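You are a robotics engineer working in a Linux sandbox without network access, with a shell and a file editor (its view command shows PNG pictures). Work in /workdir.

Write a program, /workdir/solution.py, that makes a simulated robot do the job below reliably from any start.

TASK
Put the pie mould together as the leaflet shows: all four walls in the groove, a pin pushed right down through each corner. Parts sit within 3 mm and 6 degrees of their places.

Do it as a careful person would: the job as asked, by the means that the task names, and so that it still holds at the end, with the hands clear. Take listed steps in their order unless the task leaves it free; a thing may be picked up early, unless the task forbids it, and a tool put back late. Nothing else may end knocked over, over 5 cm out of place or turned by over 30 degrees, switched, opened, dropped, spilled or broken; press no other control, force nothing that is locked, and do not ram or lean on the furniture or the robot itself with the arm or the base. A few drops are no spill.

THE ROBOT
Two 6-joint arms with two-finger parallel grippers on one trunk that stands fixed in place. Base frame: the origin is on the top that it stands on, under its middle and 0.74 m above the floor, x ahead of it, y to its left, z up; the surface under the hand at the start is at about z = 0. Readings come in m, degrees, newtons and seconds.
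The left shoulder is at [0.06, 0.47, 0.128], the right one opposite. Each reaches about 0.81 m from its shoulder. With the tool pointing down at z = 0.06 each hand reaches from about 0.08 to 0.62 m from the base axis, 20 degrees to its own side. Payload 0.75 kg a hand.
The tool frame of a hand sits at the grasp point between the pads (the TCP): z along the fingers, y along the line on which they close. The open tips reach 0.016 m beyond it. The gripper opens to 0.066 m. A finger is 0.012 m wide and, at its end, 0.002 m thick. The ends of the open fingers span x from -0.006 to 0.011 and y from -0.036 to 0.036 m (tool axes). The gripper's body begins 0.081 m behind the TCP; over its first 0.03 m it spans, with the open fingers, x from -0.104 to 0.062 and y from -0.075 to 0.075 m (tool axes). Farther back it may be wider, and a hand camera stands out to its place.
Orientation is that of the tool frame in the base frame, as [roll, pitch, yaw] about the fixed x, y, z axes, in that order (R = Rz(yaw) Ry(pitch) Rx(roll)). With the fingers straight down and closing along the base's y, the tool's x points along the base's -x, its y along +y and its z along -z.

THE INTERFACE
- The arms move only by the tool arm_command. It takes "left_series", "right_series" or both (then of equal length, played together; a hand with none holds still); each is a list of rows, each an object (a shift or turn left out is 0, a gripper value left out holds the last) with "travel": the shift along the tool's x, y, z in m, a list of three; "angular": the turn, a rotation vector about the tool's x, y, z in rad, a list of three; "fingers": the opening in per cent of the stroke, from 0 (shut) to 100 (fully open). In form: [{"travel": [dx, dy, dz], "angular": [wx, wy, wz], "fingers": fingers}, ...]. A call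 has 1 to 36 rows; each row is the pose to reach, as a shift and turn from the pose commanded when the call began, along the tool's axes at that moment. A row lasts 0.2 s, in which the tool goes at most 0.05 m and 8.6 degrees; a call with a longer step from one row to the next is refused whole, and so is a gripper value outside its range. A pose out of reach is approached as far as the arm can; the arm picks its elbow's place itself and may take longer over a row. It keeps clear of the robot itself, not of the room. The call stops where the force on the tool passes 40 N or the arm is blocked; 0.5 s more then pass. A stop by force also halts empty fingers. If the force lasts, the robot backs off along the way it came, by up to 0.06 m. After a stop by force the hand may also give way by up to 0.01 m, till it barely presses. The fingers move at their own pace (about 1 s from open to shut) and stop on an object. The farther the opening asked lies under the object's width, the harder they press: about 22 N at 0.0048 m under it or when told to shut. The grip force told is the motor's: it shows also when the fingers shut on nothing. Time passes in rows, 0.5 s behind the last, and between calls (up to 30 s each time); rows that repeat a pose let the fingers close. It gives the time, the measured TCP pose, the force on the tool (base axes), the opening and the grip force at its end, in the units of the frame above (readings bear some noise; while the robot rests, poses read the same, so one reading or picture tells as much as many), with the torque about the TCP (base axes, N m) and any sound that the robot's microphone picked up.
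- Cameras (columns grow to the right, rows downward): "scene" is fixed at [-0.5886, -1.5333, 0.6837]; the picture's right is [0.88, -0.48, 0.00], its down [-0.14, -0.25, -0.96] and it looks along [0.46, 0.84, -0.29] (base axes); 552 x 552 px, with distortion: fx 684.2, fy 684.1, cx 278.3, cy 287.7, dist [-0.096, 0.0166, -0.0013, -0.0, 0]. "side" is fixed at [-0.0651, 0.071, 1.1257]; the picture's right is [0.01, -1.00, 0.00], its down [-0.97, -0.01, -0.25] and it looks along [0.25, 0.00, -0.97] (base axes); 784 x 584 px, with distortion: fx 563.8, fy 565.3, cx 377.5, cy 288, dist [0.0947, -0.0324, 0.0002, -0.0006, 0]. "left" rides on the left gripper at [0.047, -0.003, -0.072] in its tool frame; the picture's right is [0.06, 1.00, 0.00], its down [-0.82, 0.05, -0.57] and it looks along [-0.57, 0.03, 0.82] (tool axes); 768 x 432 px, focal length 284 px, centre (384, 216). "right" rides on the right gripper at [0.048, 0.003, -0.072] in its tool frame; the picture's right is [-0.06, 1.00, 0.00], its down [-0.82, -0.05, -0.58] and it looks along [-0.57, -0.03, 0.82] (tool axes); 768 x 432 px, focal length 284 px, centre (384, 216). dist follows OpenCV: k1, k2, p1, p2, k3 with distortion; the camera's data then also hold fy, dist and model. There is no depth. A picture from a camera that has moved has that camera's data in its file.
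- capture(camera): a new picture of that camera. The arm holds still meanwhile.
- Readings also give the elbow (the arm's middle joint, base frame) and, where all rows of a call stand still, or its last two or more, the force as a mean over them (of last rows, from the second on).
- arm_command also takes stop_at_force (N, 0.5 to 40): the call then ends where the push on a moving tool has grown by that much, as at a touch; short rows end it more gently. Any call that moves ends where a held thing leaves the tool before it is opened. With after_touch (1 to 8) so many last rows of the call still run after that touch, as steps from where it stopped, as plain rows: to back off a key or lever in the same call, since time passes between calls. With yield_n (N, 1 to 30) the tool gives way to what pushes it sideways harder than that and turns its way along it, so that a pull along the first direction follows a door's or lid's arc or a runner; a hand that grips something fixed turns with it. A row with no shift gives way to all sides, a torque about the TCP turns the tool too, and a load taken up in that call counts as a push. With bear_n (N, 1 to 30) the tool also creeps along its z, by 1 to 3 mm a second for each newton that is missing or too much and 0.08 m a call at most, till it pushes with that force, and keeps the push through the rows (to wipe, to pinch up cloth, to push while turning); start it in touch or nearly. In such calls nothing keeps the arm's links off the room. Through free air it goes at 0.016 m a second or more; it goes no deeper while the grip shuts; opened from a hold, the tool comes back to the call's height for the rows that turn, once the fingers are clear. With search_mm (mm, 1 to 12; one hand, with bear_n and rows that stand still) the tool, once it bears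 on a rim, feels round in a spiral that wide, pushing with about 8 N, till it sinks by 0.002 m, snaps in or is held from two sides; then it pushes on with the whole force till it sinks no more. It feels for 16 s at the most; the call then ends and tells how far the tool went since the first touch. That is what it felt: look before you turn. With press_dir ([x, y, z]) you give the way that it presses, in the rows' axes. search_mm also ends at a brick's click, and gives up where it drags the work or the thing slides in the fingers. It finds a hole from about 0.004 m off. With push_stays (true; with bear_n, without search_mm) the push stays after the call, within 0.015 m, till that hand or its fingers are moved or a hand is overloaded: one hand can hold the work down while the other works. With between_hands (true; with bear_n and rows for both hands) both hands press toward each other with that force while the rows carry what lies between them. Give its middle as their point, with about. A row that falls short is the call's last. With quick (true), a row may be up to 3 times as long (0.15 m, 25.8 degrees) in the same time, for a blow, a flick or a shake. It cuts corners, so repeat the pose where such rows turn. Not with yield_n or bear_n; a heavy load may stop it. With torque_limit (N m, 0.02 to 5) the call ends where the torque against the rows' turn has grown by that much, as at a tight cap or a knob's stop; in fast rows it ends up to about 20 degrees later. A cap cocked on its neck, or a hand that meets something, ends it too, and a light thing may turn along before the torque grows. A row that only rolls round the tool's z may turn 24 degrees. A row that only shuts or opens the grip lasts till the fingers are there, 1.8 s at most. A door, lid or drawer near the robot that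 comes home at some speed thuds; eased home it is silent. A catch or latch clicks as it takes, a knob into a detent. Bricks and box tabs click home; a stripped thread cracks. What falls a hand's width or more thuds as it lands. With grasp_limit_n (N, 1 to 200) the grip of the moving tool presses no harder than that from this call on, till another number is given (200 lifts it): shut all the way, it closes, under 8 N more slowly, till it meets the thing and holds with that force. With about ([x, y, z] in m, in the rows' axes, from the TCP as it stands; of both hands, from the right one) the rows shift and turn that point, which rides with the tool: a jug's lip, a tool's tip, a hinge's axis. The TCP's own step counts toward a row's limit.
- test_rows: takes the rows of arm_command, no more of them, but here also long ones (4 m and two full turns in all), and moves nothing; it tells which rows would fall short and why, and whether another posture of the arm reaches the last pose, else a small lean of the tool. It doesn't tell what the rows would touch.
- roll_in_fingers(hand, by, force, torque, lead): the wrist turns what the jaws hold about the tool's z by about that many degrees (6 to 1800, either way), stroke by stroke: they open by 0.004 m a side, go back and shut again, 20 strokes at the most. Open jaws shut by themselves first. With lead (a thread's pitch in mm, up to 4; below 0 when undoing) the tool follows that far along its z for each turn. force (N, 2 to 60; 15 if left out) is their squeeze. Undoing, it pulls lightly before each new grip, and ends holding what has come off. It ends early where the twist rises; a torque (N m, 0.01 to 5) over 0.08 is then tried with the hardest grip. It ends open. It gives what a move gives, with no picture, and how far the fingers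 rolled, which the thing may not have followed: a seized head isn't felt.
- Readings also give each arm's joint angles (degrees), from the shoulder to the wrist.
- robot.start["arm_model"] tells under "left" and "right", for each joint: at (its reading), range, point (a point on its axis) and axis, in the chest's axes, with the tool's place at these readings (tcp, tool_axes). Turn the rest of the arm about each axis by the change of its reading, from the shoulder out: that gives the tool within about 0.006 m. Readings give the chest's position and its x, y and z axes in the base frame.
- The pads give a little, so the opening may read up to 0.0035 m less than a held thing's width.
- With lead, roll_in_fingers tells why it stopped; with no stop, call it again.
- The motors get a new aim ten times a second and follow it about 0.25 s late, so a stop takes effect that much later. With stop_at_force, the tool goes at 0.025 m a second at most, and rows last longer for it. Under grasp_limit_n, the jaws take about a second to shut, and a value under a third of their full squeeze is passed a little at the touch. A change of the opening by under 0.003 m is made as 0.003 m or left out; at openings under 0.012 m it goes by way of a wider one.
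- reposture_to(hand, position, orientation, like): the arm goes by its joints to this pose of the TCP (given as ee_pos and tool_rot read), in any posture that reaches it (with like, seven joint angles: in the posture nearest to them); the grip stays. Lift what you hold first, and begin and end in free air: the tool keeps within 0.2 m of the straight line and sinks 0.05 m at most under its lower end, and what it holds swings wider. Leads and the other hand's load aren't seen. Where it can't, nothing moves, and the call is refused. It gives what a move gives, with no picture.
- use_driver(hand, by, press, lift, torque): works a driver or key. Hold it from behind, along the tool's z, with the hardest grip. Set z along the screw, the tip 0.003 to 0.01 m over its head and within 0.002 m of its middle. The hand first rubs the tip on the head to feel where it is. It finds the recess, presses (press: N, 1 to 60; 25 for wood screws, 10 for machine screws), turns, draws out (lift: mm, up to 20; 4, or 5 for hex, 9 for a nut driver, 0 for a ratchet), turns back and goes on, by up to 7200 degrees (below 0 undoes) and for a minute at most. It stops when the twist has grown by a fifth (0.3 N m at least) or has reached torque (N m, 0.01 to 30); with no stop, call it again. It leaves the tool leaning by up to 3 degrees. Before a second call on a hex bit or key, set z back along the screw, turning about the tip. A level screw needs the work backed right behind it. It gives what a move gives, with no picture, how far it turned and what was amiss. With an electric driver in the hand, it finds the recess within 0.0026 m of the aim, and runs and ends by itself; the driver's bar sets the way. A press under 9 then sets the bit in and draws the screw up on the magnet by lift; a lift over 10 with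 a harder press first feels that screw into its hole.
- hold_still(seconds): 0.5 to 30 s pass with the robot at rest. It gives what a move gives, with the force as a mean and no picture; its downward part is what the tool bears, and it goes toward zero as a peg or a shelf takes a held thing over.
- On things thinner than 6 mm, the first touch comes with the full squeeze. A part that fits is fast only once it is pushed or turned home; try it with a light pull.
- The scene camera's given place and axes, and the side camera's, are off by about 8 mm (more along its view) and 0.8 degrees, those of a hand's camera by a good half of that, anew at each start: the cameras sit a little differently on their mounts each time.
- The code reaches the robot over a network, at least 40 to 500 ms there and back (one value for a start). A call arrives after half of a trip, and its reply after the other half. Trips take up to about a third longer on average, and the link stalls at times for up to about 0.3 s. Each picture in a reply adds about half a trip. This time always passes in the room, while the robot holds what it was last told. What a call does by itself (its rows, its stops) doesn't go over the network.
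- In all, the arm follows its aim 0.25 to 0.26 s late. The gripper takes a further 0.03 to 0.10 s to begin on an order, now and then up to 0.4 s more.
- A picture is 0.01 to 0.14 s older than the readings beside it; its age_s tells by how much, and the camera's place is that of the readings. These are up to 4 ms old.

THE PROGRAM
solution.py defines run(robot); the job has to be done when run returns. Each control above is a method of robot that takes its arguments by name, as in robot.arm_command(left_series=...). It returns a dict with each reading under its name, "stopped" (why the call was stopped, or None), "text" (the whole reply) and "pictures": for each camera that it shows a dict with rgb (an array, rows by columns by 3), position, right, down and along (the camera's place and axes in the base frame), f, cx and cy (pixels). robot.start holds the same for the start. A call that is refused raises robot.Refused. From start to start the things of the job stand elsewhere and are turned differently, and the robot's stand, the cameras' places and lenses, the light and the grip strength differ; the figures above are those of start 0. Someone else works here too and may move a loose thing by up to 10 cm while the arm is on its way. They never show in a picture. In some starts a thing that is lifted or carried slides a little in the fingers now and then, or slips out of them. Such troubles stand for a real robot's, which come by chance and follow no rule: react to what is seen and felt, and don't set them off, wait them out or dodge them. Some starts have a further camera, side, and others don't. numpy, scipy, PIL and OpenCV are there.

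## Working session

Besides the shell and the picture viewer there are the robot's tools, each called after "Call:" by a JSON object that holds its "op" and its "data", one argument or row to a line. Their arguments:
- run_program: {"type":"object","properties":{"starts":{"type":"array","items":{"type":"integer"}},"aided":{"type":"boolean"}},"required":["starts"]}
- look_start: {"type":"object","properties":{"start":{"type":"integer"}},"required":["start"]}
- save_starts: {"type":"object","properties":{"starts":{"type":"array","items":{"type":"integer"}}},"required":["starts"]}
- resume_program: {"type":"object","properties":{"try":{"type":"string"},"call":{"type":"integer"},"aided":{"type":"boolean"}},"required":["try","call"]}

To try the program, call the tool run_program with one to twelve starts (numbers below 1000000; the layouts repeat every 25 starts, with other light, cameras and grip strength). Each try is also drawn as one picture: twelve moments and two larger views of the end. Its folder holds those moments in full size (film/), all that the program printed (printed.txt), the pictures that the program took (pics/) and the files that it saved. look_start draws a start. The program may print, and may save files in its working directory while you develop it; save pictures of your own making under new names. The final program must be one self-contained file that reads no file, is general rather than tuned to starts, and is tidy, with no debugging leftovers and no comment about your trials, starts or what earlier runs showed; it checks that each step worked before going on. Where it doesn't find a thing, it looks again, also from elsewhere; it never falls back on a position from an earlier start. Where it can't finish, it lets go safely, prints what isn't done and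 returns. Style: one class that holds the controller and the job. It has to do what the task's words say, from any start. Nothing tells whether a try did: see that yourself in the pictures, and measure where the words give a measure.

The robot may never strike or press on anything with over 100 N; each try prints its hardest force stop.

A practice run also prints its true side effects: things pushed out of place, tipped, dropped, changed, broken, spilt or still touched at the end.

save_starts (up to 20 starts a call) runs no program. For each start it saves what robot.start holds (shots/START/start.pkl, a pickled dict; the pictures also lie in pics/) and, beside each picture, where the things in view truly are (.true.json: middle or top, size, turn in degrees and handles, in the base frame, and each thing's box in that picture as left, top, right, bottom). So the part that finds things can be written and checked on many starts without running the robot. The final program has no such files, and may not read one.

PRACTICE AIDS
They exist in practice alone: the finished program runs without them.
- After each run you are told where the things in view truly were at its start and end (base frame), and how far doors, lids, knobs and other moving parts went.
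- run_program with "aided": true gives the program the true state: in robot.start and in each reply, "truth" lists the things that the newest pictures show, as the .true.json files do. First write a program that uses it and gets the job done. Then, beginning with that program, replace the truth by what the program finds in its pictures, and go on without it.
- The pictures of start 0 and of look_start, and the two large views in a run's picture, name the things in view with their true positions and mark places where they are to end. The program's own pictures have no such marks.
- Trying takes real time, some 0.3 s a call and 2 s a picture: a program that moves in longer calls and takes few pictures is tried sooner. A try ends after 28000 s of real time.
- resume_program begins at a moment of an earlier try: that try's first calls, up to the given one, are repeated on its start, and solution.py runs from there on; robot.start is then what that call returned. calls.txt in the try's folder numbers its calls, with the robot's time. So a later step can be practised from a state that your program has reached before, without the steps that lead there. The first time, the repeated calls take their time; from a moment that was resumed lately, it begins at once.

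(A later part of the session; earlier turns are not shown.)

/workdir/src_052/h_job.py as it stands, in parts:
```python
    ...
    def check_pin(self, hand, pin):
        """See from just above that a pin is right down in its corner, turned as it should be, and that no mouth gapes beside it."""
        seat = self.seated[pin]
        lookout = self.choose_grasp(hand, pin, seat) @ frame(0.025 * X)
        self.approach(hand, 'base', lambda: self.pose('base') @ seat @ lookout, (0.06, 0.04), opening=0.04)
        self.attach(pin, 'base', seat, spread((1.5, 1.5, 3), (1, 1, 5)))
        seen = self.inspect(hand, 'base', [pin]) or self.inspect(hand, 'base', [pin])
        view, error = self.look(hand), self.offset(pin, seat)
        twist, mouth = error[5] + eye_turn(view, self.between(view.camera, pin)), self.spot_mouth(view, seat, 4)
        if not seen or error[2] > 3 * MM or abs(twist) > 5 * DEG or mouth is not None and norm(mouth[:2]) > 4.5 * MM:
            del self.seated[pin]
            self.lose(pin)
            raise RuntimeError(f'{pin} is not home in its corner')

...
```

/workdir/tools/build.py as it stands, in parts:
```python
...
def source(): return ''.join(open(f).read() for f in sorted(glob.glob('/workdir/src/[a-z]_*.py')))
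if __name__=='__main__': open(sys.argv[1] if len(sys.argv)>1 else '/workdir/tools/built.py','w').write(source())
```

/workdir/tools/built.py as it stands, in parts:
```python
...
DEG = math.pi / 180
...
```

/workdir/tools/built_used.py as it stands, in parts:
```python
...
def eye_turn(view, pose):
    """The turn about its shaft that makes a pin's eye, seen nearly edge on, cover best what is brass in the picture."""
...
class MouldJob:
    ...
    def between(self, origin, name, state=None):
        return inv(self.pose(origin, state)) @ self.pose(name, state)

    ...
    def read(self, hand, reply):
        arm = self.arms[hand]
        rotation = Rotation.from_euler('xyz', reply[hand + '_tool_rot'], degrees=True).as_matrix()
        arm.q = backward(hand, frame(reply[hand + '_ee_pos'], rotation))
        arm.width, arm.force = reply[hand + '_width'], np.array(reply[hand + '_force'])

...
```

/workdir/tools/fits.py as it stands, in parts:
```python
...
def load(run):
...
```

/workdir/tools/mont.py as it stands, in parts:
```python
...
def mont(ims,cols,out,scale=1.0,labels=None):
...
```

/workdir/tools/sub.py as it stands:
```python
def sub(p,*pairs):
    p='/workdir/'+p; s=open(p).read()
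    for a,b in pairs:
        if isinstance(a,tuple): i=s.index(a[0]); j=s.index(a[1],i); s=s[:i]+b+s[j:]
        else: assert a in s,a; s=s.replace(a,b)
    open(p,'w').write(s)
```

```bash
cd /workdir && python - <<'E'
import sys; sys.path.insert(0,'/workdir/tools')
from sub import sub
sub('src/h_job.py',("error[5] + eye_turn(view, self.between(view.camera, pin)), self","error[5] + eye_turn(view, self.between(view.camera, pin)) / 2, self"),
 ("abs(twist) > 5 * DEG","abs(twist) > 4 * DEG"))
E
cat tools/build.py; python tools/build.py solution.py && python -m pyflakes solution.py; cp solution.py solution_053.py; wc solution.py
```

```text
import glob,sys
def source(): return ''.join(open(f).read() for f in sorted(glob.glob('/workdir/src/[a-z]_*.py')))
if __name__=='__main__': open(sys.argv[1] if len(sys.argv)>1 else '/workdir/tools/built.py','w').write(source())
 1536 10692 85521 solution.py
python3.13: No module named pyflakes
```

Call:
{"op": "run_program", "data": {
  "starts": [157]
}}

```text
start 157: the program ran to its end; ended at 888 s after 465 calls; force stops 0; side effects: none; picture: runs/053_start157/film.png
truly, at the start (base frame, m): mould base middle [0.219, 0.001, 0.007], turned 167.0 degrees; short mould wall middle [0.05, 0.167, 0.052], turned 86.0 degrees; long mould wall middle [0.057, -0.182, 0.052], turned 90.0 degrees; short mould wall middle [-0.01, 0.171, 0.052], turned 86.0 degrees; long mould wall middle [-0.003, -0.182, 0.052], turned 90.0 degrees; corner pin middle [0.297, 0.144, 0.058], turned 110.0 degrees; corner pin middle [0.284, 0.187, 0.058], turned 110.0 degrees; corner pin middle [0.269, 0.229, 0.058], turned 110.0 degrees; corner pin middle [0.252, 0.274, 0.058], turned 110.0 degrees; pin block middle [0.275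, 0.209, 0.018], turned 110.0 degrees; wide rack middle [0.027, -0.182, 0.015], turned 90.0 degrees; narrow rack middle [0.02, 0.169, 0.015], turned 86.0 degrees
truly, at the end (base frame, m): mould base middle [0.185, 0.056, 0.007], turned 107.0 degrees; short mould wall middle [0.213, -0.032, 0.044], turned -163.0 degrees; long mould wall middle [0.221, 0.068, 0.044], turned 107.0 degrees; short mould wall middle [0.16, 0.144, 0.044], turned -163.0 degrees; long mould wall middle [0.15, 0.045, 0.044], turned 107.0 degrees; corner pin middle [0.124, 0.134, 0.058], turned 107.0 degrees; corner pin middle [0.248, -0.021, 0.058], turned 105.0 degrees; corner pin middle [0.194, 0.155, 0.058], turned 107.0 degrees; corner pin middle [0.177, -0.044, 0.058], turned 107.0 degrees; pin block middle [0.274, 0.21, 0.018], turned 110.0 degrees
Setback: short wall 2 does not go down into the groove.
The mould is together.
```

Call:
{"op": "run_program", "data": {
  "starts": [158,159,160,161,162,163,164,165,166,167,168,169]
}}

```text
start 158: the program ran to its end; ended at 907 s after 451 calls; force stops 0; side effects: none; picture: runs/054_start158/film.png
truly, at the start (base frame, m): mould base middle [0.197, 0.101, 0.007], turned -5.0 degrees; short mould wall middle [0.1, 0.272, 0.052], turned 95.0 degrees; long mould wall middle [0.073, -0.167, 0.052], turned 123.0 degrees; short mould wall middle [0.04, 0.267, 0.052], turned 95.0 degrees; long mould wall middle [0.022, -0.2, 0.052], turned 123.0 degrees; corner pin middle [0.227, 0.207, 0.058], turned 89.0 degrees; corner pin middle [0.231, 0.252, 0.058], turned 89.0 degrees; corner pin middle [0.232, 0.297, 0.058], turned 89.0 degrees; corner pin middle [0.232, 0.345, 0.058], turned 89.0 degrees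; pin block middle [0.23, 0.276, 0.018], turned 89.0 degrees; narrow rack middle [0.07, 0.269, 0.015], turned 95.0 degrees
truly, at the end (base frame, m): mould base middle [0.184, 0.058, 0.007], turned 27.0 degrees; short mould wall middle [0.266, 0.101, 0.044], turned 117.0 degrees; long mould wall middle [0.167, 0.092, 0.044], turned 27.0 degrees; short mould wall middle [0.101, 0.017, 0.044], turned 117.0 degrees; long mould wall middle [0.201, 0.025, 0.044], turned 27.0 degrees; corner pin middle [0.118, -0.017, 0.058], turned 27.0 degrees; corner pin middle [0.25, 0.133, 0.058], turned -153.0 degrees; corner pin middle [0.085, 0.051, 0.058], turned 27.0 degrees; corner pin middle [0.283, 0.068, 0.058], turned -153.0 degrees; pin block middle [0.229, 0.277, 0.018], turned 89.0 degrees; narrow rack middle [0.071, 0.27, 0.015], turned 95.0 degrees
The mould is together.

start 159: the program ran to its end; ended at 838 s after 447 calls; force stops 0; side effects: none; picture: runs/054_start159/film.png
truly, at the start (base frame, m): mould base middle [0.129, -0.018, 0.007], turned -97.0 degrees; short mould wall middle [0.222, -0.275, 0.052], turned -99.0 degrees; long mould wall middle [0.111, 0.23, 0.052], turned -56.0 degrees; short mould wall middle [0.281, -0.285, 0.052], turned -99.0 degrees; long mould wall middle [0.161, 0.263, 0.052], turned -56.0 degrees; corner pin middle [0.089, -0.19, 0.058], turned -112.0 degrees; corner pin middle [0.07, -0.231, 0.058], turned -112.0 degrees; corner pin middle [0.053, -0.272, 0.058], turned -112.0 degrees; corner pin middle [0.035, -0.317, 0.058], turned -112.0 degrees; leaflet middle [0.475, -0.05, 0.133], turned -102.0 degrees; narrow rack middle [0.252, -0.28, 0.015], turned -99.0 degrees; wide rack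 middle [0.136, 0.247, 0.015], turned -56.0 degrees; pin block middle [0.062, -0.253, 0.018], turned -112.0 degrees
truly, at the end (base frame, m): mould base middle [0.143, -0.044, 0.007], turned -97.0 degrees; short mould wall middle [0.155, 0.047, 0.044], turned 174.0 degrees; long mould wall middle [0.106, -0.039, 0.044], turned -97.0 degrees; short mould wall middle [0.132, -0.135, 0.044], turned 173.0 degrees; long mould wall middle [0.18, -0.048, 0.044], turned -97.0 degrees; corner pin middle [0.096, -0.13, 0.058], turned -96.0 degrees; corner pin middle [0.192, 0.043, 0.058], turned -97.0 degrees; corner pin middle [0.169, -0.138, 0.058], turned -98.0 degrees; corner pin middle [0.118, 0.053, 0.058], turned 83.0 degrees; narrow rack middle [0.252, -0.28, 0.015], turned -100.0 degrees; wide rack middle [0.137, 0.247, 0.015], turned -56.0 degrees; pin block middle [0.062, -0.253, 0.018], turned -113.0 degrees
The mould is together.

start 160: the program ran to its end; ended at 733 s after 405 calls; force stops 0; side effects: none; picture: runs/054_start160/film.png
truly, at the start (base frame, m): mould base middle [0.209, 0.012, 0.007], turned -86.0 degrees; short mould wall middle [0.167, -0.207, 0.052], turned -115.0 degrees; long mould wall middle [0.003, 0.22, 0.052], turned -111.0 degrees; short mould wall middle [0.221, -0.232, 0.052], turned -115.0 degrees; long mould wall middle [0.059, 0.198, 0.052], turned -111.0 degrees; corner pin middle [0.049, -0.097, 0.058], turned -84.0 degrees; corner pin middle [0.052, -0.142, 0.058], turned -84.0 degrees; corner pin middle [0.056, -0.187, 0.058], turned -84.0 degrees; corner pin middle [0.062, -0.235, 0.058], turned -84.0 degrees; leaflet middle [0.443, -0.001, 0.133], turned -107.0 degrees; narrow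 rack middle [0.194, -0.219, 0.015], turned -115.0 degrees; pin block middle [0.056, -0.166, 0.018], turned -84.0 degrees; wide rack middle [0.031, 0.209, 0.015], turned -111.0 degrees
truly, at the end (base frame, m): mould base middle [0.163, -0.032, 0.007], turned -75.0 degrees; short mould wall middle [0.139, 0.057, 0.044], turned -165.0 degrees; long mould wall middle [0.127, -0.041, 0.044], turned -75.0 degrees; short mould wall middle [0.187, -0.121, 0.044], turned -165.0 degrees; long mould wall middle [0.198, -0.022, 0.044], turned -75.0 degrees; corner pin middle [0.151, -0.13, 0.058], turned -75.0 degrees; corner pin middle [0.174, 0.067, 0.058], turned -76.0 degrees; corner pin middle [0.222, -0.11, 0.058], turned -71.0 degrees; corner pin middle [0.103, 0.047, 0.058], turned -74.0 degrees; narrow rack middle [0.195, -0.22, 0.015], turned -115.0 degrees
The mould is together.

start 161: the program ran to its end; ended at 1006 s after 461 calls; force stops 0; side effects: none; picture: runs/054_start161/film.png
truly, at the start (base frame, m): mould base middle [0.154, 0.055, 0.007], turned -74.0 degrees; short mould wall middle [0.246, -0.178, 0.052], turned -100.0 degrees; long mould wall middle [0.201, 0.399, 0.052], turned -114.0 degrees; short mould wall middle [0.305, -0.188, 0.052], turned -100.0 degrees; long mould wall middle [0.256, 0.374, 0.052], turned -114.0 degrees; corner pin middle [0.091, -0.152, 0.058], turned -113.0 degrees; corner pin middle [0.071, -0.192, 0.058], turned -113.0 degrees; corner pin middle [0.053, -0.234, 0.058], turned -113.0 degrees; corner pin middle [0.034, -0.278, 0.058], turned -113.0 degrees; leaflet middle [0.459, 0.169, 0.133], turned -92.0 degrees; wide rack middle [0.228, 0.386, 0.015], turned -114.0 degrees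; narrow rack middle [0.275, -0.183, 0.015], turned -100.0 degrees; pin block middle [0.063, -0.215, 0.018], turned -113.0 degrees
truly, at the end (base frame, m): mould base middle [0.162, -0.022, 0.007], turned -65.0 degrees; short mould wall middle [0.124, 0.061, 0.044], turned 25.0 degrees; long mould wall middle [0.129, -0.038, 0.044], turned -65.0 degrees; short mould wall middle [0.202, -0.106, 0.044], turned -154.0 degrees; long mould wall middle [0.196, -0.007, 0.044], turned -65.0 degrees; corner pin middle [0.168, -0.121, 0.058], turned -65.0 degrees; corner pin middle [0.157, 0.077, 0.058], turned -64.0 degrees; corner pin middle [0.234, -0.089, 0.058], turned -65.0 degrees; corner pin middle [0.09, 0.046, 0.058], turned -65.0 degrees; wide rack middle [0.228, 0.387, 0.015], turned -114.0 degrees; leaflet middle [0.459, 0.169, 0.133], turned -92.0 degrees; narrow rack middle [0.275, -0.183, 0.015], turned -100.0 degrees; pin block middle [0.065, -0.218, 0.018], turned -113.0 degrees
Setback: the base is not where it was.
The mould is together.

start 162: the program ran to its end; ended at 822 s after 449 calls; force stops 0; side effects: none; picture: runs/054_start162/film.png
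truly, at the start (base frame, m): mould base middle [0.24, 0.035, 0.007], turned 118.0 degrees; short mould wall middle [0.139, 0.231, 0.052], turned 92.0 degrees; long mould wall middle [0.064, -0.212, 0.052], turned 93.0 degrees; short mould wall middle [0.079, 0.229, 0.052], turned 92.0 degrees; long mould wall middle [0.004, -0.215, 0.052], turned 93.0 degrees; corner pin middle [0.254, 0.253, 0.058], turned 95.0 degrees; corner pin middle [0.253, 0.298, 0.058], turned 95.0 degrees; corner pin middle [0.249, 0.343, 0.058], turned 95.0 degrees; corner pin middle [0.245, 0.391, 0.058], turned 95.0 degrees; pin block middle [0.249, 0.322, 0.018], turned 95.0 degrees; narrow rack middle [0.109, 0.23, 0.015], turned 92.0 degrees; wide rack middle [0.034, -0.214, 0.015], turned 93.0 degrees
truly, at the end (base frame, m): mould base middle [0.172, 0.065, 0.007], turned 89.0 degrees; short mould wall middle [0.171, -0.027, 0.044], turned 179.0 degrees; long mould wall middle [0.209, 0.065, 0.044], turned 90.0 degrees; short mould wall middle [0.173, 0.157, 0.044], turned 179.0 degrees; long mould wall middle [0.135, 0.066, 0.044], turned 89.0 degrees; corner pin middle [0.136, 0.157, 0.058], turned 90.0 degrees; corner pin middle [0.208, -0.027, 0.058], turned 90.0 degrees; corner pin middle [0.21, 0.156, 0.058], turned 89.0 degrees; corner pin middle [0.135, -0.026, 0.058], turned 89.0 degrees; pin block middle [0.244, 0.324, 0.018], turned 96.0 degrees; narrow rack middle [0.107, 0.23, 0.015], turned 92.0 degrees
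The mould is together.

start 163: the program ran to its end; ended at 854 s after 465 calls; force stops 0; side effects: none; picture: runs/054_start163/film.png
truly, at the start (base frame, m): mould base middle [0.189, 0.079, 0.007], turned -85.0 degrees; short mould wall middle [0.177, -0.143, 0.052], turned -90.0 degrees; long mould wall middle [0.224, 0.4, 0.052], turned -116.0 degrees; short mould wall middle [0.237, -0.143, 0.052], turned -90.0 degrees; long mould wall middle [0.278, 0.374, 0.052], turned -116.0 degrees; corner pin middle [0.037, -0.113, 0.058], turned -79.0 degrees; corner pin middle [0.042, -0.158, 0.058], turned -79.0 degrees; corner pin middle [0.051, -0.202, 0.058], turned -79.0 degrees; corner pin middle [0.059, -0.249, 0.058], turned -79.0 degrees; wide rack middle [0.251, 0.387, 0.015], turned -116.0 degrees; leaflet middle [0.391, 0.011, 0.133], turned -89.0 degrees; narrow rack middle [0.207, -0.143, 0.015], turned -90.0 degrees
truly, at the end (base frame, m): mould base middle [0.138, 0.017, 0.007], turned -77.0 degrees; short mould wall middle [0.117, 0.107, 0.044], turned -167.0 degrees; long mould wall middle [0.102, 0.01, 0.044], turned 103.0 degrees; short mould wall middle [0.159, -0.072, 0.044], turned -167.0 degrees; long mould wall middle [0.174, 0.027, 0.044], turned 103.0 degrees; corner pin middle [0.124, -0.079, 0.058], turned -77.0 degrees; corner pin middle [0.152, 0.117, 0.058], turned -77.0 degrees; corner pin middle [0.195, -0.062, 0.058], turned -76.0 degrees; corner pin middle [0.081, 0.1, 0.058], turned -77.0 degrees; wide rack middle [0.247, 0.389, 0.015], turned -116.0 degrees; narrow rack middle [0.208, -0.143, 0.015], turned -91.0 degrees
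Setback: short wall 2 does not go down into the groove.
The mould is together.

start 164: the program ran to its end; ended at 814 s after 446 calls; force stops 0; side effects: none; picture: runs/054_start164/film.png
truly, at the start (base frame, m): mould base middle [0.151, 0.016, 0.007], turned 104.0 degrees; short mould wall middle [-0.004, 0.257, 0.052], turned 91.0 degrees; long mould wall middle [0.111, -0.226, 0.052], turned 91.0 degrees; short mould wall middle [-0.064, 0.255, 0.052], turned 91.0 degrees; long mould wall middle [0.051, -0.227, 0.052], turned 91.0 degrees; corner pin middle [0.115, 0.182, 0.058], turned 77.0 degrees; corner pin middle [0.128, 0.225, 0.058], turned 77.0 degrees; corner pin middle [0.138, 0.269, 0.058], turned 77.0 degrees; corner pin middle [0.149, 0.315, 0.058], turned 77.0 degrees; pin block middle [0.132, 0.248, 0.018], turned 77.0 degrees; wide rack middle [0.081, -0.226, 0.015], turned 91.0 degrees; narrow rack middle [-0.034, 0.256, 0.015], turned 91.0 degrees
truly, at the end (base frame, m): mould base middle [0.17, 0.044, 0.007], turned 62.0 degrees; short mould wall middle [0.127, -0.038, 0.044], turned 152.0 degrees; long mould wall middle [0.203, 0.026, 0.044], turned 62.0 degrees; short mould wall middle [0.213, 0.125, 0.044], turned 152.0 degrees; long mould wall middle [0.138, 0.061, 0.044], turned 62.0 degrees; corner pin middle [0.181, 0.142, 0.058], turned 63.0 degrees; corner pin middle [0.16, -0.056, 0.058], turned 64.0 degrees; corner pin middle [0.245, 0.108, 0.058], turned 63.0 degrees; corner pin middle [0.094, -0.02, 0.058], turned 63.0 degrees; pin block middle [0.13, 0.255, 0.018], turned 75.0 degrees; wide rack middle [0.083, -0.226, 0.015], turned 90.0 degrees
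The mould is together.

start 165: the program ran to its end; ended at 821 s after 455 calls; force stops 0; side effects: none; picture: runs/054_start165/film.png
truly, at the start (base frame, m): mould base middle [0.151, 0.003, 0.007], turned -100.0 degrees; short mould wall middle [0.153, -0.262, 0.052], turned -60.0 degrees; long mould wall middle [0.085, 0.24, 0.052], turned -65.0 degrees; short mould wall middle [0.204, -0.232, 0.052], turned -60.0 degrees; long mould wall middle [0.139, 0.265, 0.052], turned -65.0 degrees; corner pin middle [0.005, -0.178, 0.058], turned -78.0 degrees; corner pin middle [0.012, -0.223, 0.058], turned -78.0 degrees; corner pin middle [0.021, -0.267, 0.058], turned -78.0 degrees; corner pin middle [0.031, -0.314, 0.058], turned -78.0 degrees; leaflet middle [0.368, -0.029, 0.133], turned -89.0 degrees; narrow rack middle [0.179, -0.247, 0.015], turned -60.0 degrees; wide rack middle [0.112, 0.253, 0.015], turned -65.0 degrees; pin block middle [0.018, -0.246, 0.018], turned -78.0 degrees
truly, at the end (base frame, m): mould base middle [0.131, -0.052, 0.007], turned -102.0 degrees; short mould wall middle [0.15, 0.038, 0.044], turned -12.0 degrees; long mould wall middle [0.095, -0.044, 0.044], turned -102.0 degrees; short mould wall middle [0.113, -0.142, 0.044], turned -12.0 degrees; long mould wall middle [0.167, -0.06, 0.044], turned -102.0 degrees; corner pin middle [0.077, -0.134, 0.058], turned -101.0 degrees; corner pin middle [0.186, 0.03, 0.058], turned -101.0 degrees; corner pin middle [0.149, -0.15, 0.058], turned -101.0 degrees; corner pin middle [0.114, 0.046, 0.058], turned -101.0 degrees; narrow rack middle [0.176, -0.25, 0.015], turned -60.0 degrees; wide rack middle [0.112, 0.253, 0.015], turned -65.0 degrees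; pin block middle [0.018, -0.246, 0.018], turned -78.0 degrees
The mould is together.

start 166: the program ran to its end; ended at 816 s after 418 calls; force stops 0; side effects: none; picture: runs/054_start166/film.png
truly, at the start (base frame, m): mould base middle [0.153, 0.056, 0.007], turned 74.0 degrees; short mould wall middle [0.003, 0.259, 0.052], turned 61.0 degrees; long mould wall middle [0.131, -0.243, 0.052], turned 66.0 degrees; short mould wall middle [-0.05, 0.288, 0.052], turned 61.0 degrees; long mould wall middle [0.077, -0.219, 0.052], turned 66.0 degrees; corner pin middle [0.188, 0.287, 0.058], turned 70.0 degrees; corner pin middle [0.206, 0.328, 0.058], turned 70.0 degrees; corner pin middle [0.222, 0.37, 0.058], turned 70.0 degrees; corner pin middle [0.238, 0.415, 0.058], turned 70.0 degrees; pin block middle [0.213, 0.351, 0.018], turned 70.0 degrees; wide rack middle [0.104, -0.231, 0.015], turned 66.0 degrees; narrow rack middle [-0.024, 0.274, 0.015], turned 61.0 degrees
truly, at the end (base frame, m): mould base middle [0.155, 0.057, 0.007], turned 74.0 degrees; short mould wall middle [0.13, -0.031, 0.044], turned 164.0 degrees; long mould wall middle [0.191, 0.048, 0.044], turned 74.0 degrees; short mould wall middle [0.18, 0.146, 0.044], turned 164.0 degrees; long mould wall middle [0.12, 0.068, 0.044], turned 74.0 degrees; corner pin middle [0.144, 0.155, 0.058], turned 74.0 degrees; corner pin middle [0.166, -0.04, 0.058], turned 74.0 degrees; corner pin middle [0.216, 0.137, 0.058], turned 74.0 degrees; corner pin middle [0.095, -0.021, 0.058], turned -107.0 degrees; pin block middle [0.208, 0.354, 0.018], turned 72.0 degrees; wide rack middle [0.105, -0.231, 0.015], turned 66.0 degrees
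The mould is together.

start 167: the program ran to its end; ended at 548 s after 210 calls; force stops 0; side effects: none; picture: runs/054_start167/film.png
truly, at the start (base frame, m): mould base middle [0.075, 0.132, 0.007], turned 12.0 degrees; short mould wall middle [0.085, 0.306, 0.052], turned 122.0 degrees; long mould wall middle [0.259, -0.109, 0.052], turned 107.0 degrees; short mould wall middle [0.034, 0.275, 0.052], turned 122.0 degrees; long mould wall middle [0.202, -0.127, 0.052], turned 107.0 degrees; corner pin middle [0.235, 0.258, 0.058], turned 75.0 degrees; corner pin middle [0.249, 0.3, 0.058], turned 75.0 degrees; corner pin middle [0.261, 0.344, 0.058], turned 75.0 degrees; corner pin middle [0.273, 0.39, 0.058], turned 75.0 degrees; pin block middle [0.254, 0.324, 0.018], turned 75.0 degrees; narrow rack middle [0.06, 0.291, 0.015], turned 122.0 degrees; wide rack middle [0.23, -0.118, 0.015], turned 107.0 degrees
truly, at the end (base frame, m): mould base middle [0.175, 0.081, 0.007], turned 41.0 degrees; short mould wall middle [0.133, 0.074, 0.017], turned 131.0 degrees; long mould wall middle [0.259, -0.109, 0.052], turned 107.0 degrees; short mould wall middle [0.241, 0.14, 0.044], turned 131.0 degrees; long mould wall middle [0.202, -0.127, 0.052], turned 107.0 degrees; corner pin middle [0.235, 0.258, 0.058], turned 75.0 degrees; corner pin middle [0.249, 0.3, 0.058], turned 75.0 degrees; corner pin middle [0.261, 0.344, 0.058], turned 75.0 degrees; corner pin middle [0.273, 0.39, 0.058], turned 75.0 degrees; pin block middle [0.254, 0.324, 0.018], turned 75.0 degrees; narrow rack middle [0.06, 0.29, 0.015], turned 122.0 degrees
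Setback: the base has been moved.
Setback: short wall 2 has slipped out of the fingers.
Setback: short wall 2 is not to be seen in the base.
Setback: short wall 2 is not to be seen in the narrow rack.
Setback: short wall 2 is not to be seen in the base.
Setback: short wall 2 is not to be seen in the narrow rack.
Setback: short wall 2 is not to be seen in the base.
Setback: short wall 2 is not to be seen in the narrow rack.
Setback: short wall 2 is not to be seen in the base.
Setback: short wall 2 is not to be seen in the narrow rack.
Setback: short wall 2 is not to be seen in the base.
Setback: short wall 2 is not to be seen in the narrow rack.
Setback: short wall 2 is not to be seen in the base.
Setback: short wall 2 is not to be seen in the narrow rack.
Setback: short wall 2 is not to be seen in the base.
Setback: short wall 2 is not to be seen in the narrow rack.
Setback: short wall 2 is not to be seen in the base.
Setback: short wall 2 is not to be seen in the narrow rack.
Setback: short wall 2 is not to be seen in the base.
Setback: short wall 2 is not to be seen in the narrow rack.
Setback: short wall 2 is not to be seen in the base.
Setback: short wall 2 is not to be seen in the narrow rack.
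Not put in: short wall, long wall, long wall, pin, pin, pin, pin.

start 168: the program ran to its end; ended at 776 s after 432 calls; force stops 0; side effects: none; picture: runs/054_start168/film.png
truly, at the start (base frame, m): mould base middle [0.114, 0.137, 0.007], turned -11.0 degrees; short mould wall middle [0.093, 0.29, 0.052], turned 95.0 degrees; long mould wall middle [0.115, -0.26, 0.052], turned 63.0 degrees; short mould wall middle [0.033, 0.285, 0.052], turned 95.0 degrees; long mould wall middle [0.061, -0.232, 0.052], turned 63.0 degrees; corner pin middle [0.187, 0.284, 0.058], turned 58.0 degrees; corner pin middle [0.213, 0.321, 0.058], turned 58.0 degrees; corner pin middle [0.236, 0.36, 0.058], turned 58.0 degrees; corner pin middle [0.261, 0.401, 0.058], turned 58.0 degrees; pin block middle [0.224, 0.342, 0.018], turned 58.0 degrees; wide rack middle [0.088, -0.246, 0.015], turned 63.0 degrees
truly, at the end (base frame, m): mould base middle [0.118, 0.096, 0.007], turned -70.0 degrees; short mould wall middle [0.149, 0.009, 0.044], turned 19.0 degrees; long mould wall middle [0.153, 0.109, 0.044], turned 110.0 degrees; short mould wall middle [0.087, 0.183, 0.044], turned 20.0 degrees; long mould wall middle [0.083, 0.084, 0.044], turned 110.0 degrees; corner pin middle [0.052, 0.17, 0.058], turned 110.0 degrees; corner pin middle [0.183, 0.022, 0.058], turned 110.0 degrees; corner pin middle [0.121, 0.195, 0.058], turned -69.0 degrees; corner pin middle [0.115, -0.003, 0.058], turned -70.0 degrees; pin block middle [0.222, 0.342, 0.018], turned 58.0 degrees; narrow rack middle [0.063, 0.287, 0.015], turned 95.0 degrees; wide rack middle [0.089, -0.247, 0.015], turned 63.0 degrees
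The mould is together.

start 169: the program ran to its end; ended at 776 s after 452 calls; force stops 0; side effects: none; picture: runs/054_start169/film.png
truly, at the start (base frame, m): mould base middle [0.171, 0.08, 0.007], turned 63.0 degrees; short mould wall middle [0.045, 0.304, 0.052], turned 105.0 degrees; long mould wall middle [0.195, -0.233, 0.052], turned 62.0 degrees; short mould wall middle [-0.013, 0.288, 0.052], turned 105.0 degrees; long mould wall middle [0.142, -0.205, 0.052], turned 62.0 degrees; corner pin middle [0.202, 0.25, 0.058], turned 66.0 degrees; corner pin middle [0.223, 0.29, 0.058], turned 66.0 degrees; corner pin middle [0.242, 0.331, 0.058], turned 66.0 degrees; corner pin middle [0.262, 0.375, 0.058], turned 66.0 degrees; pin block middle [0.232, 0.313, 0.018], turned 66.0 degrees; wide rack middle [0.168, -0.219, 0.015], turned 62.0 degrees; narrow rack middle [0.016, 0.296, 0.015], turned 105.0 degrees
truly, at the end (base frame, m): mould base middle [0.17, 0.082, 0.007], turned 63.0 degrees; short mould wall middle [0.129, 0.0, 0.044], turned 153.0 degrees; long mould wall middle [0.204, 0.065, 0.044], turned 62.0 degrees; short mould wall middle [0.213, 0.164, 0.044], turned 152.0 degrees; long mould wall middle [0.138, 0.099, 0.044], turned 63.0 degrees; corner pin middle [0.18, 0.181, 0.058], turned 62.0 degrees; corner pin middle [0.162, -0.016, 0.058], turned 61.0 degrees; corner pin middle [0.246, 0.148, 0.058], turned 64.0 degrees; corner pin middle [0.096, 0.017, 0.058], turned 63.0 degrees; pin block middle [0.232, 0.312, 0.018], turned 65.0 degrees; wide rack middle [0.17, -0.22, 0.015], turned 62.0 degrees; narrow rack middle [0.017, 0.296, 0.015], turned 106.0 degrees
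The mould is together.
```

```bash
cd /workdir && cp -r src src_053; for r in 026_start60 028_start67 036_start79 040_start96 045_start116 052_start147; do echo $r; grep -m1 -B0 "slipped" runs/$r/log.txt; grep "^truth" runs/$r/log.txt | tail -1 | python -c "
import sys
l=sys.stdin.read(); T=eval(l[l.index('['):]) if '[' in l else []
print([t for t in T if t[3]>10 or t[0]=='mould'])"; done; ls runs/054_start167/pics | tail -8; grep -n "" runs/054_start167/calls.txt | sed -n 68,100p | cut -c1-110; cat tools/x9.py; cat tools/dv.py tools/mont.py
```

```text
026_start60
!! SETBACK pin 3 has slipped out of the fingers
[('mould', [0.19, -0.046, 0.007], -57.0, 0), ('corne', [0.625, -0.479, 0.004], -142.0, 78)]
028_start67
!! SETBACK short wall 1 has slipped out of the fingers
[('mould', [0.098, 0.09, 0.007], -78.0, 0), ('short', [0.115, 0.099, 0.02], 85.0, 90)]
036_start79
!! SETBACK short wall 2 has slipped out of the fingers
[('mould', [0.188, 0.063, 0.007], -72.0, 0), ('short', [0.217, 0.422, 0.024], -30.0, 92)]
040_start96
!! SETBACK short wall 1 has slipped out of the fingers #55
[('mould', [0.186, 0.073, 0.007], 36.0, 0), ('short', [0.043, 0.173, 0.009], 165.0, 83)]
045_start116
!! SETBACK long wall 2 has slipped out of the fingers #203
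[('mould', [0.153, 0.056, 0.007], 76.0, 0), ('corne', [0.304, 0.109, 0.004], -102.0, 87)]
052_start147
!! SETBACK long wall 2 has slipped out of the fingers #178
[('mould', [0.187, -0.025, 0.007], -24.0, 0), ('long ', [0.327, 0.369, 0.005], -109.0, 85)]
241_left.json
241_left.png
243_left.json
243_left.png
247_left.json
247_left.png
249_left.json
249_left.png
68:68 183.3 s arm_command
69:69 183.8 s capture
70:70 186.6 s arm_command
71:71 187.0 s capture
72:72 189.2 s arm_command
73:73 190.8 s arm_command
74:74 192.3 s arm_command
75:75 194.4 s arm_command
76:76 197.4 s arm_command
77:77 201.7 s arm_command
78:78 202.2 s capture
79:79 206.6 s arm_command
80:80 207.1 s capture
81:81 210.3 s arm_command
82:82 210.8 s capture
83:83 213.0 s arm_command
84:84 214.6 s arm_command
85:85 217.2 s arm_command
86:86 218.8 s arm_command
87:87 221.2 s arm_command
88:88 221.8 s capture
89:89 225.9 s arm_command
90:90 230.9 s arm_command
91:91 233.1 s arm_command
92:92 236.2 s arm_command
93:93 237.7 s arm_command
94:94 239.4 s arm_command
95:95 239.8 s capture
96:96 245.1 s arm_command
97:97 245.7 s capture
98:98 249.3 s arm_command
99:99 254.2 s arm_command
100:100 254.7 s capture
from xl5 import *
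class T(Dev):
    def run(s):
        s.survey(); rnd=np.random.default_rng(int(os.getcwd().split('start')[-1]))
        for m,k in KINDS.items():
            h=s.hands[m]; part=m+' 1'; seat=k.seats[0]
            try:
                s.fetch(h,part,seat); s.face(h,s.pose('base')@frame(.03*Z)@seat)
                a,b=s.pose(h),s.goal_for(h,frame(k.hover*Z)@s.pose('base')@seat); u=rnd.uniform(.15,.85)
                s.travel(h,forward(h,backward(h,a)*(1-u)+backward(h,b)*u))
            except RuntimeError as e: print(e)
            at=s.pose(part); s.arms[h].load=None; s.attach(part,None,NOWHERE,np.zeros(6)); s.grip(h,.02); s.rise(h,.05); s.park(h); s.log('DROP',m,at[:3,3]*1000,s.robot.calls)
        s.log('CALL',s.robot.calls); shots=[]
        for i,v in zip(range(7),s.views()):
            for n in STATIONS: s.observe(v,n,s.stock(n),.4)
            shots.append((v.camera,s.robot.last['pictures'][v.camera.split()[0]],s.robot.last['truth'],pickle.dumps((s.things,s.mean,s.cover,s.arms),protocol=4) if not [setattr(t,'haunts',None) for t in s.things.values()] is None else 0))
        pickle.dump(shots,open('shots.pkl','wb'))
        for h in HANDS: s.park(h)
        s.truth('')
def run(robot): T(robot).run()
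import sys,json,pickle,time,glob,os
sys.path.insert(0,'/workdir/tools')
from mont import mont
from build import source
_src=source(); open('built_used.py','w').write(_src); exec(compile(_src,os.path.abspath('built_used.py'),'exec'))
np.set_printoptions(precision=2,suppress=True,linewidth=200)
def pic(f):
    j=json.load(open(f[:-4]+'.json')); j['rgb']=cv2.imread(f)[...,::-1]; return j
def canvas(view,sc=2):
    im=np.clip(view.image[...,:3],0,255).astype('u1')[...,::-1].copy()
    im[view.blocked>0]=(im[view.blocked>0]*.7+(50,0,0)).astype('u1')
    return cv2.resize(im,None,fx=sc,fy=sc,interpolation=cv2.INTER_CUBIC)
def dots(im,view,pose,members,others,sc=2):
    s=samples_of(view,pose,members,others); o,c=find_edges(view,s,1.5)
    for u,oo,cc,v in zip(s.uv,o,c,in_sight(view,s.uv)):
        if v:
            u=(u+.5)*sc-.5
            cv2.circle(im,(int(u[0]*8),int(u[1]*8)),7,(0,255,0) if cc>.25 and abs(oo)<1 else (255,0,255),-1,cv2.LINE_AA,3)
    return im
def mm(six): return np.r_[six[:3]*1000,six[3:]/DEG].round(2)
def rpose(r,h): return frame(r[h+'_ee_pos'],Rotation.from_euler('xyz',r[h+'_tool_rot'],degrees=True).as_matrix())
import sys,cv2,numpy as np
def mont(ims,cols,out,scale=1.0,labels=None):
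    h=max(i.shape[0] for i in ims); w=max(i.shape[1] for i in ims)
    rows=(len(ims)+cols-1)//cols
    M=np.zeros((rows*h,cols*w,3),np.uint8)
    for k,i in enumerate(ims):
        i=i.copy()
        if labels: cv2.putText(i,str(labels[k]),(5,22),0,0.7,(0,255,255),2)
        M[(k//cols)*h:(k//cols)*h+i.shape[0],(k%cols)*w:(k%cols)*w+i.shape[1]]=i
    if scale!=1: M=cv2.resize(M,None,fx=scale,fy=scale,interpolation=cv2.INTER_AREA if scale<1 else cv2.INTER_CUBIC)
    cv2.imwrite(out,M)
if __name__=='__main__':
    out=sys.argv[1]; cols=int(sys.argv[2]); sc=float(sys.argv[3])
    mont([cv2.imread(f) for f in sys.argv[4:]],cols,out,sc,[f.split('/')[-1][:-4] for f in sys.argv[4:]])
```

```bash
cd /workdir && ls -d runs/041*; ls runs/054_start167/pics | grep side | tail -2; for r in runs/041*; do echo $r; grep "^CALL" $r/log.txt;  grep "^truth" $r/log.txt | tail -1 | python -c "
import sys
l=sys.stdin.read(); T=eval(l[l.index('['):]) if '[' in l else []
print([t for t in T if t[3]>10])"; done; cat > tools/t_v.py <<'E'
from dv import *
ims=[]
for r in sorted(glob.glob('/workdir/runs/041*'))[:4]:
    S=pickle.load(open(r+'/shots.pkl','rb')); ims.append(S[0][1]['rgb'][130:500,60:700,::-1])
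mont(ims,2,'/workdir/view/a.png')
E
cd tools; python t_v.py
```

```text
runs/041_start106
runs/041_start107
runs/041_start108
runs/041_start109
runs/041_start110
runs/041_start111
008_side.json
008_side.png
runs/041_start106
CALL 63
[('short', [0.156, 0.038, 0.017], 60.0, 90), ('long ', [0.274, -0.263, 0.005], -100.0, 85), ('corne', [0.202, 0.166, 0.004], 177.0, 87)]
runs/041_start107
CALL 61
[('short', [0.059, 0.086, 0.009], 1.0, 83), ('long ', [0.121, -0.145, 0.051], -25.0, 79), ('corne', [0.195, 0.015, 0.018], -43.0, 87)]
runs/041_start108
CALL 72
[('short', [0.03, 0.146, 0.006], 91.0, 90), ('long ', [0.125, 0.006, 0.012], 53.0, 84), ('corne', [0.192, 0.127, 0.017], 179.0, 86)]
runs/041_start109
CALL 64
[('short', [0.14, -0.104, 0.017], -78.0, 92), ('long ', [0.071, 0.062, 0.03], -75.0, 73), ('corne', [0.153, -0.001, 0.018], -149.0, 87)]
runs/041_start110
CALL 62
[('short', [0.161, 0.127, 0.012], -128.0, 106), ('long ', [0.102, 0.077, 0.012], -101.0, 75), ('corne', [0.128, -0.008, 0.025], 73.0, 101)]
runs/041_start111
CALL 66
[('short', [0.247, -0.402, 0.006], -107.0, 90), ('long ', [0.282, 0.312, 0.011], -117.0, 79), ('corne', [0.002, -0.078, 0.004], 75.0, 87)]
```

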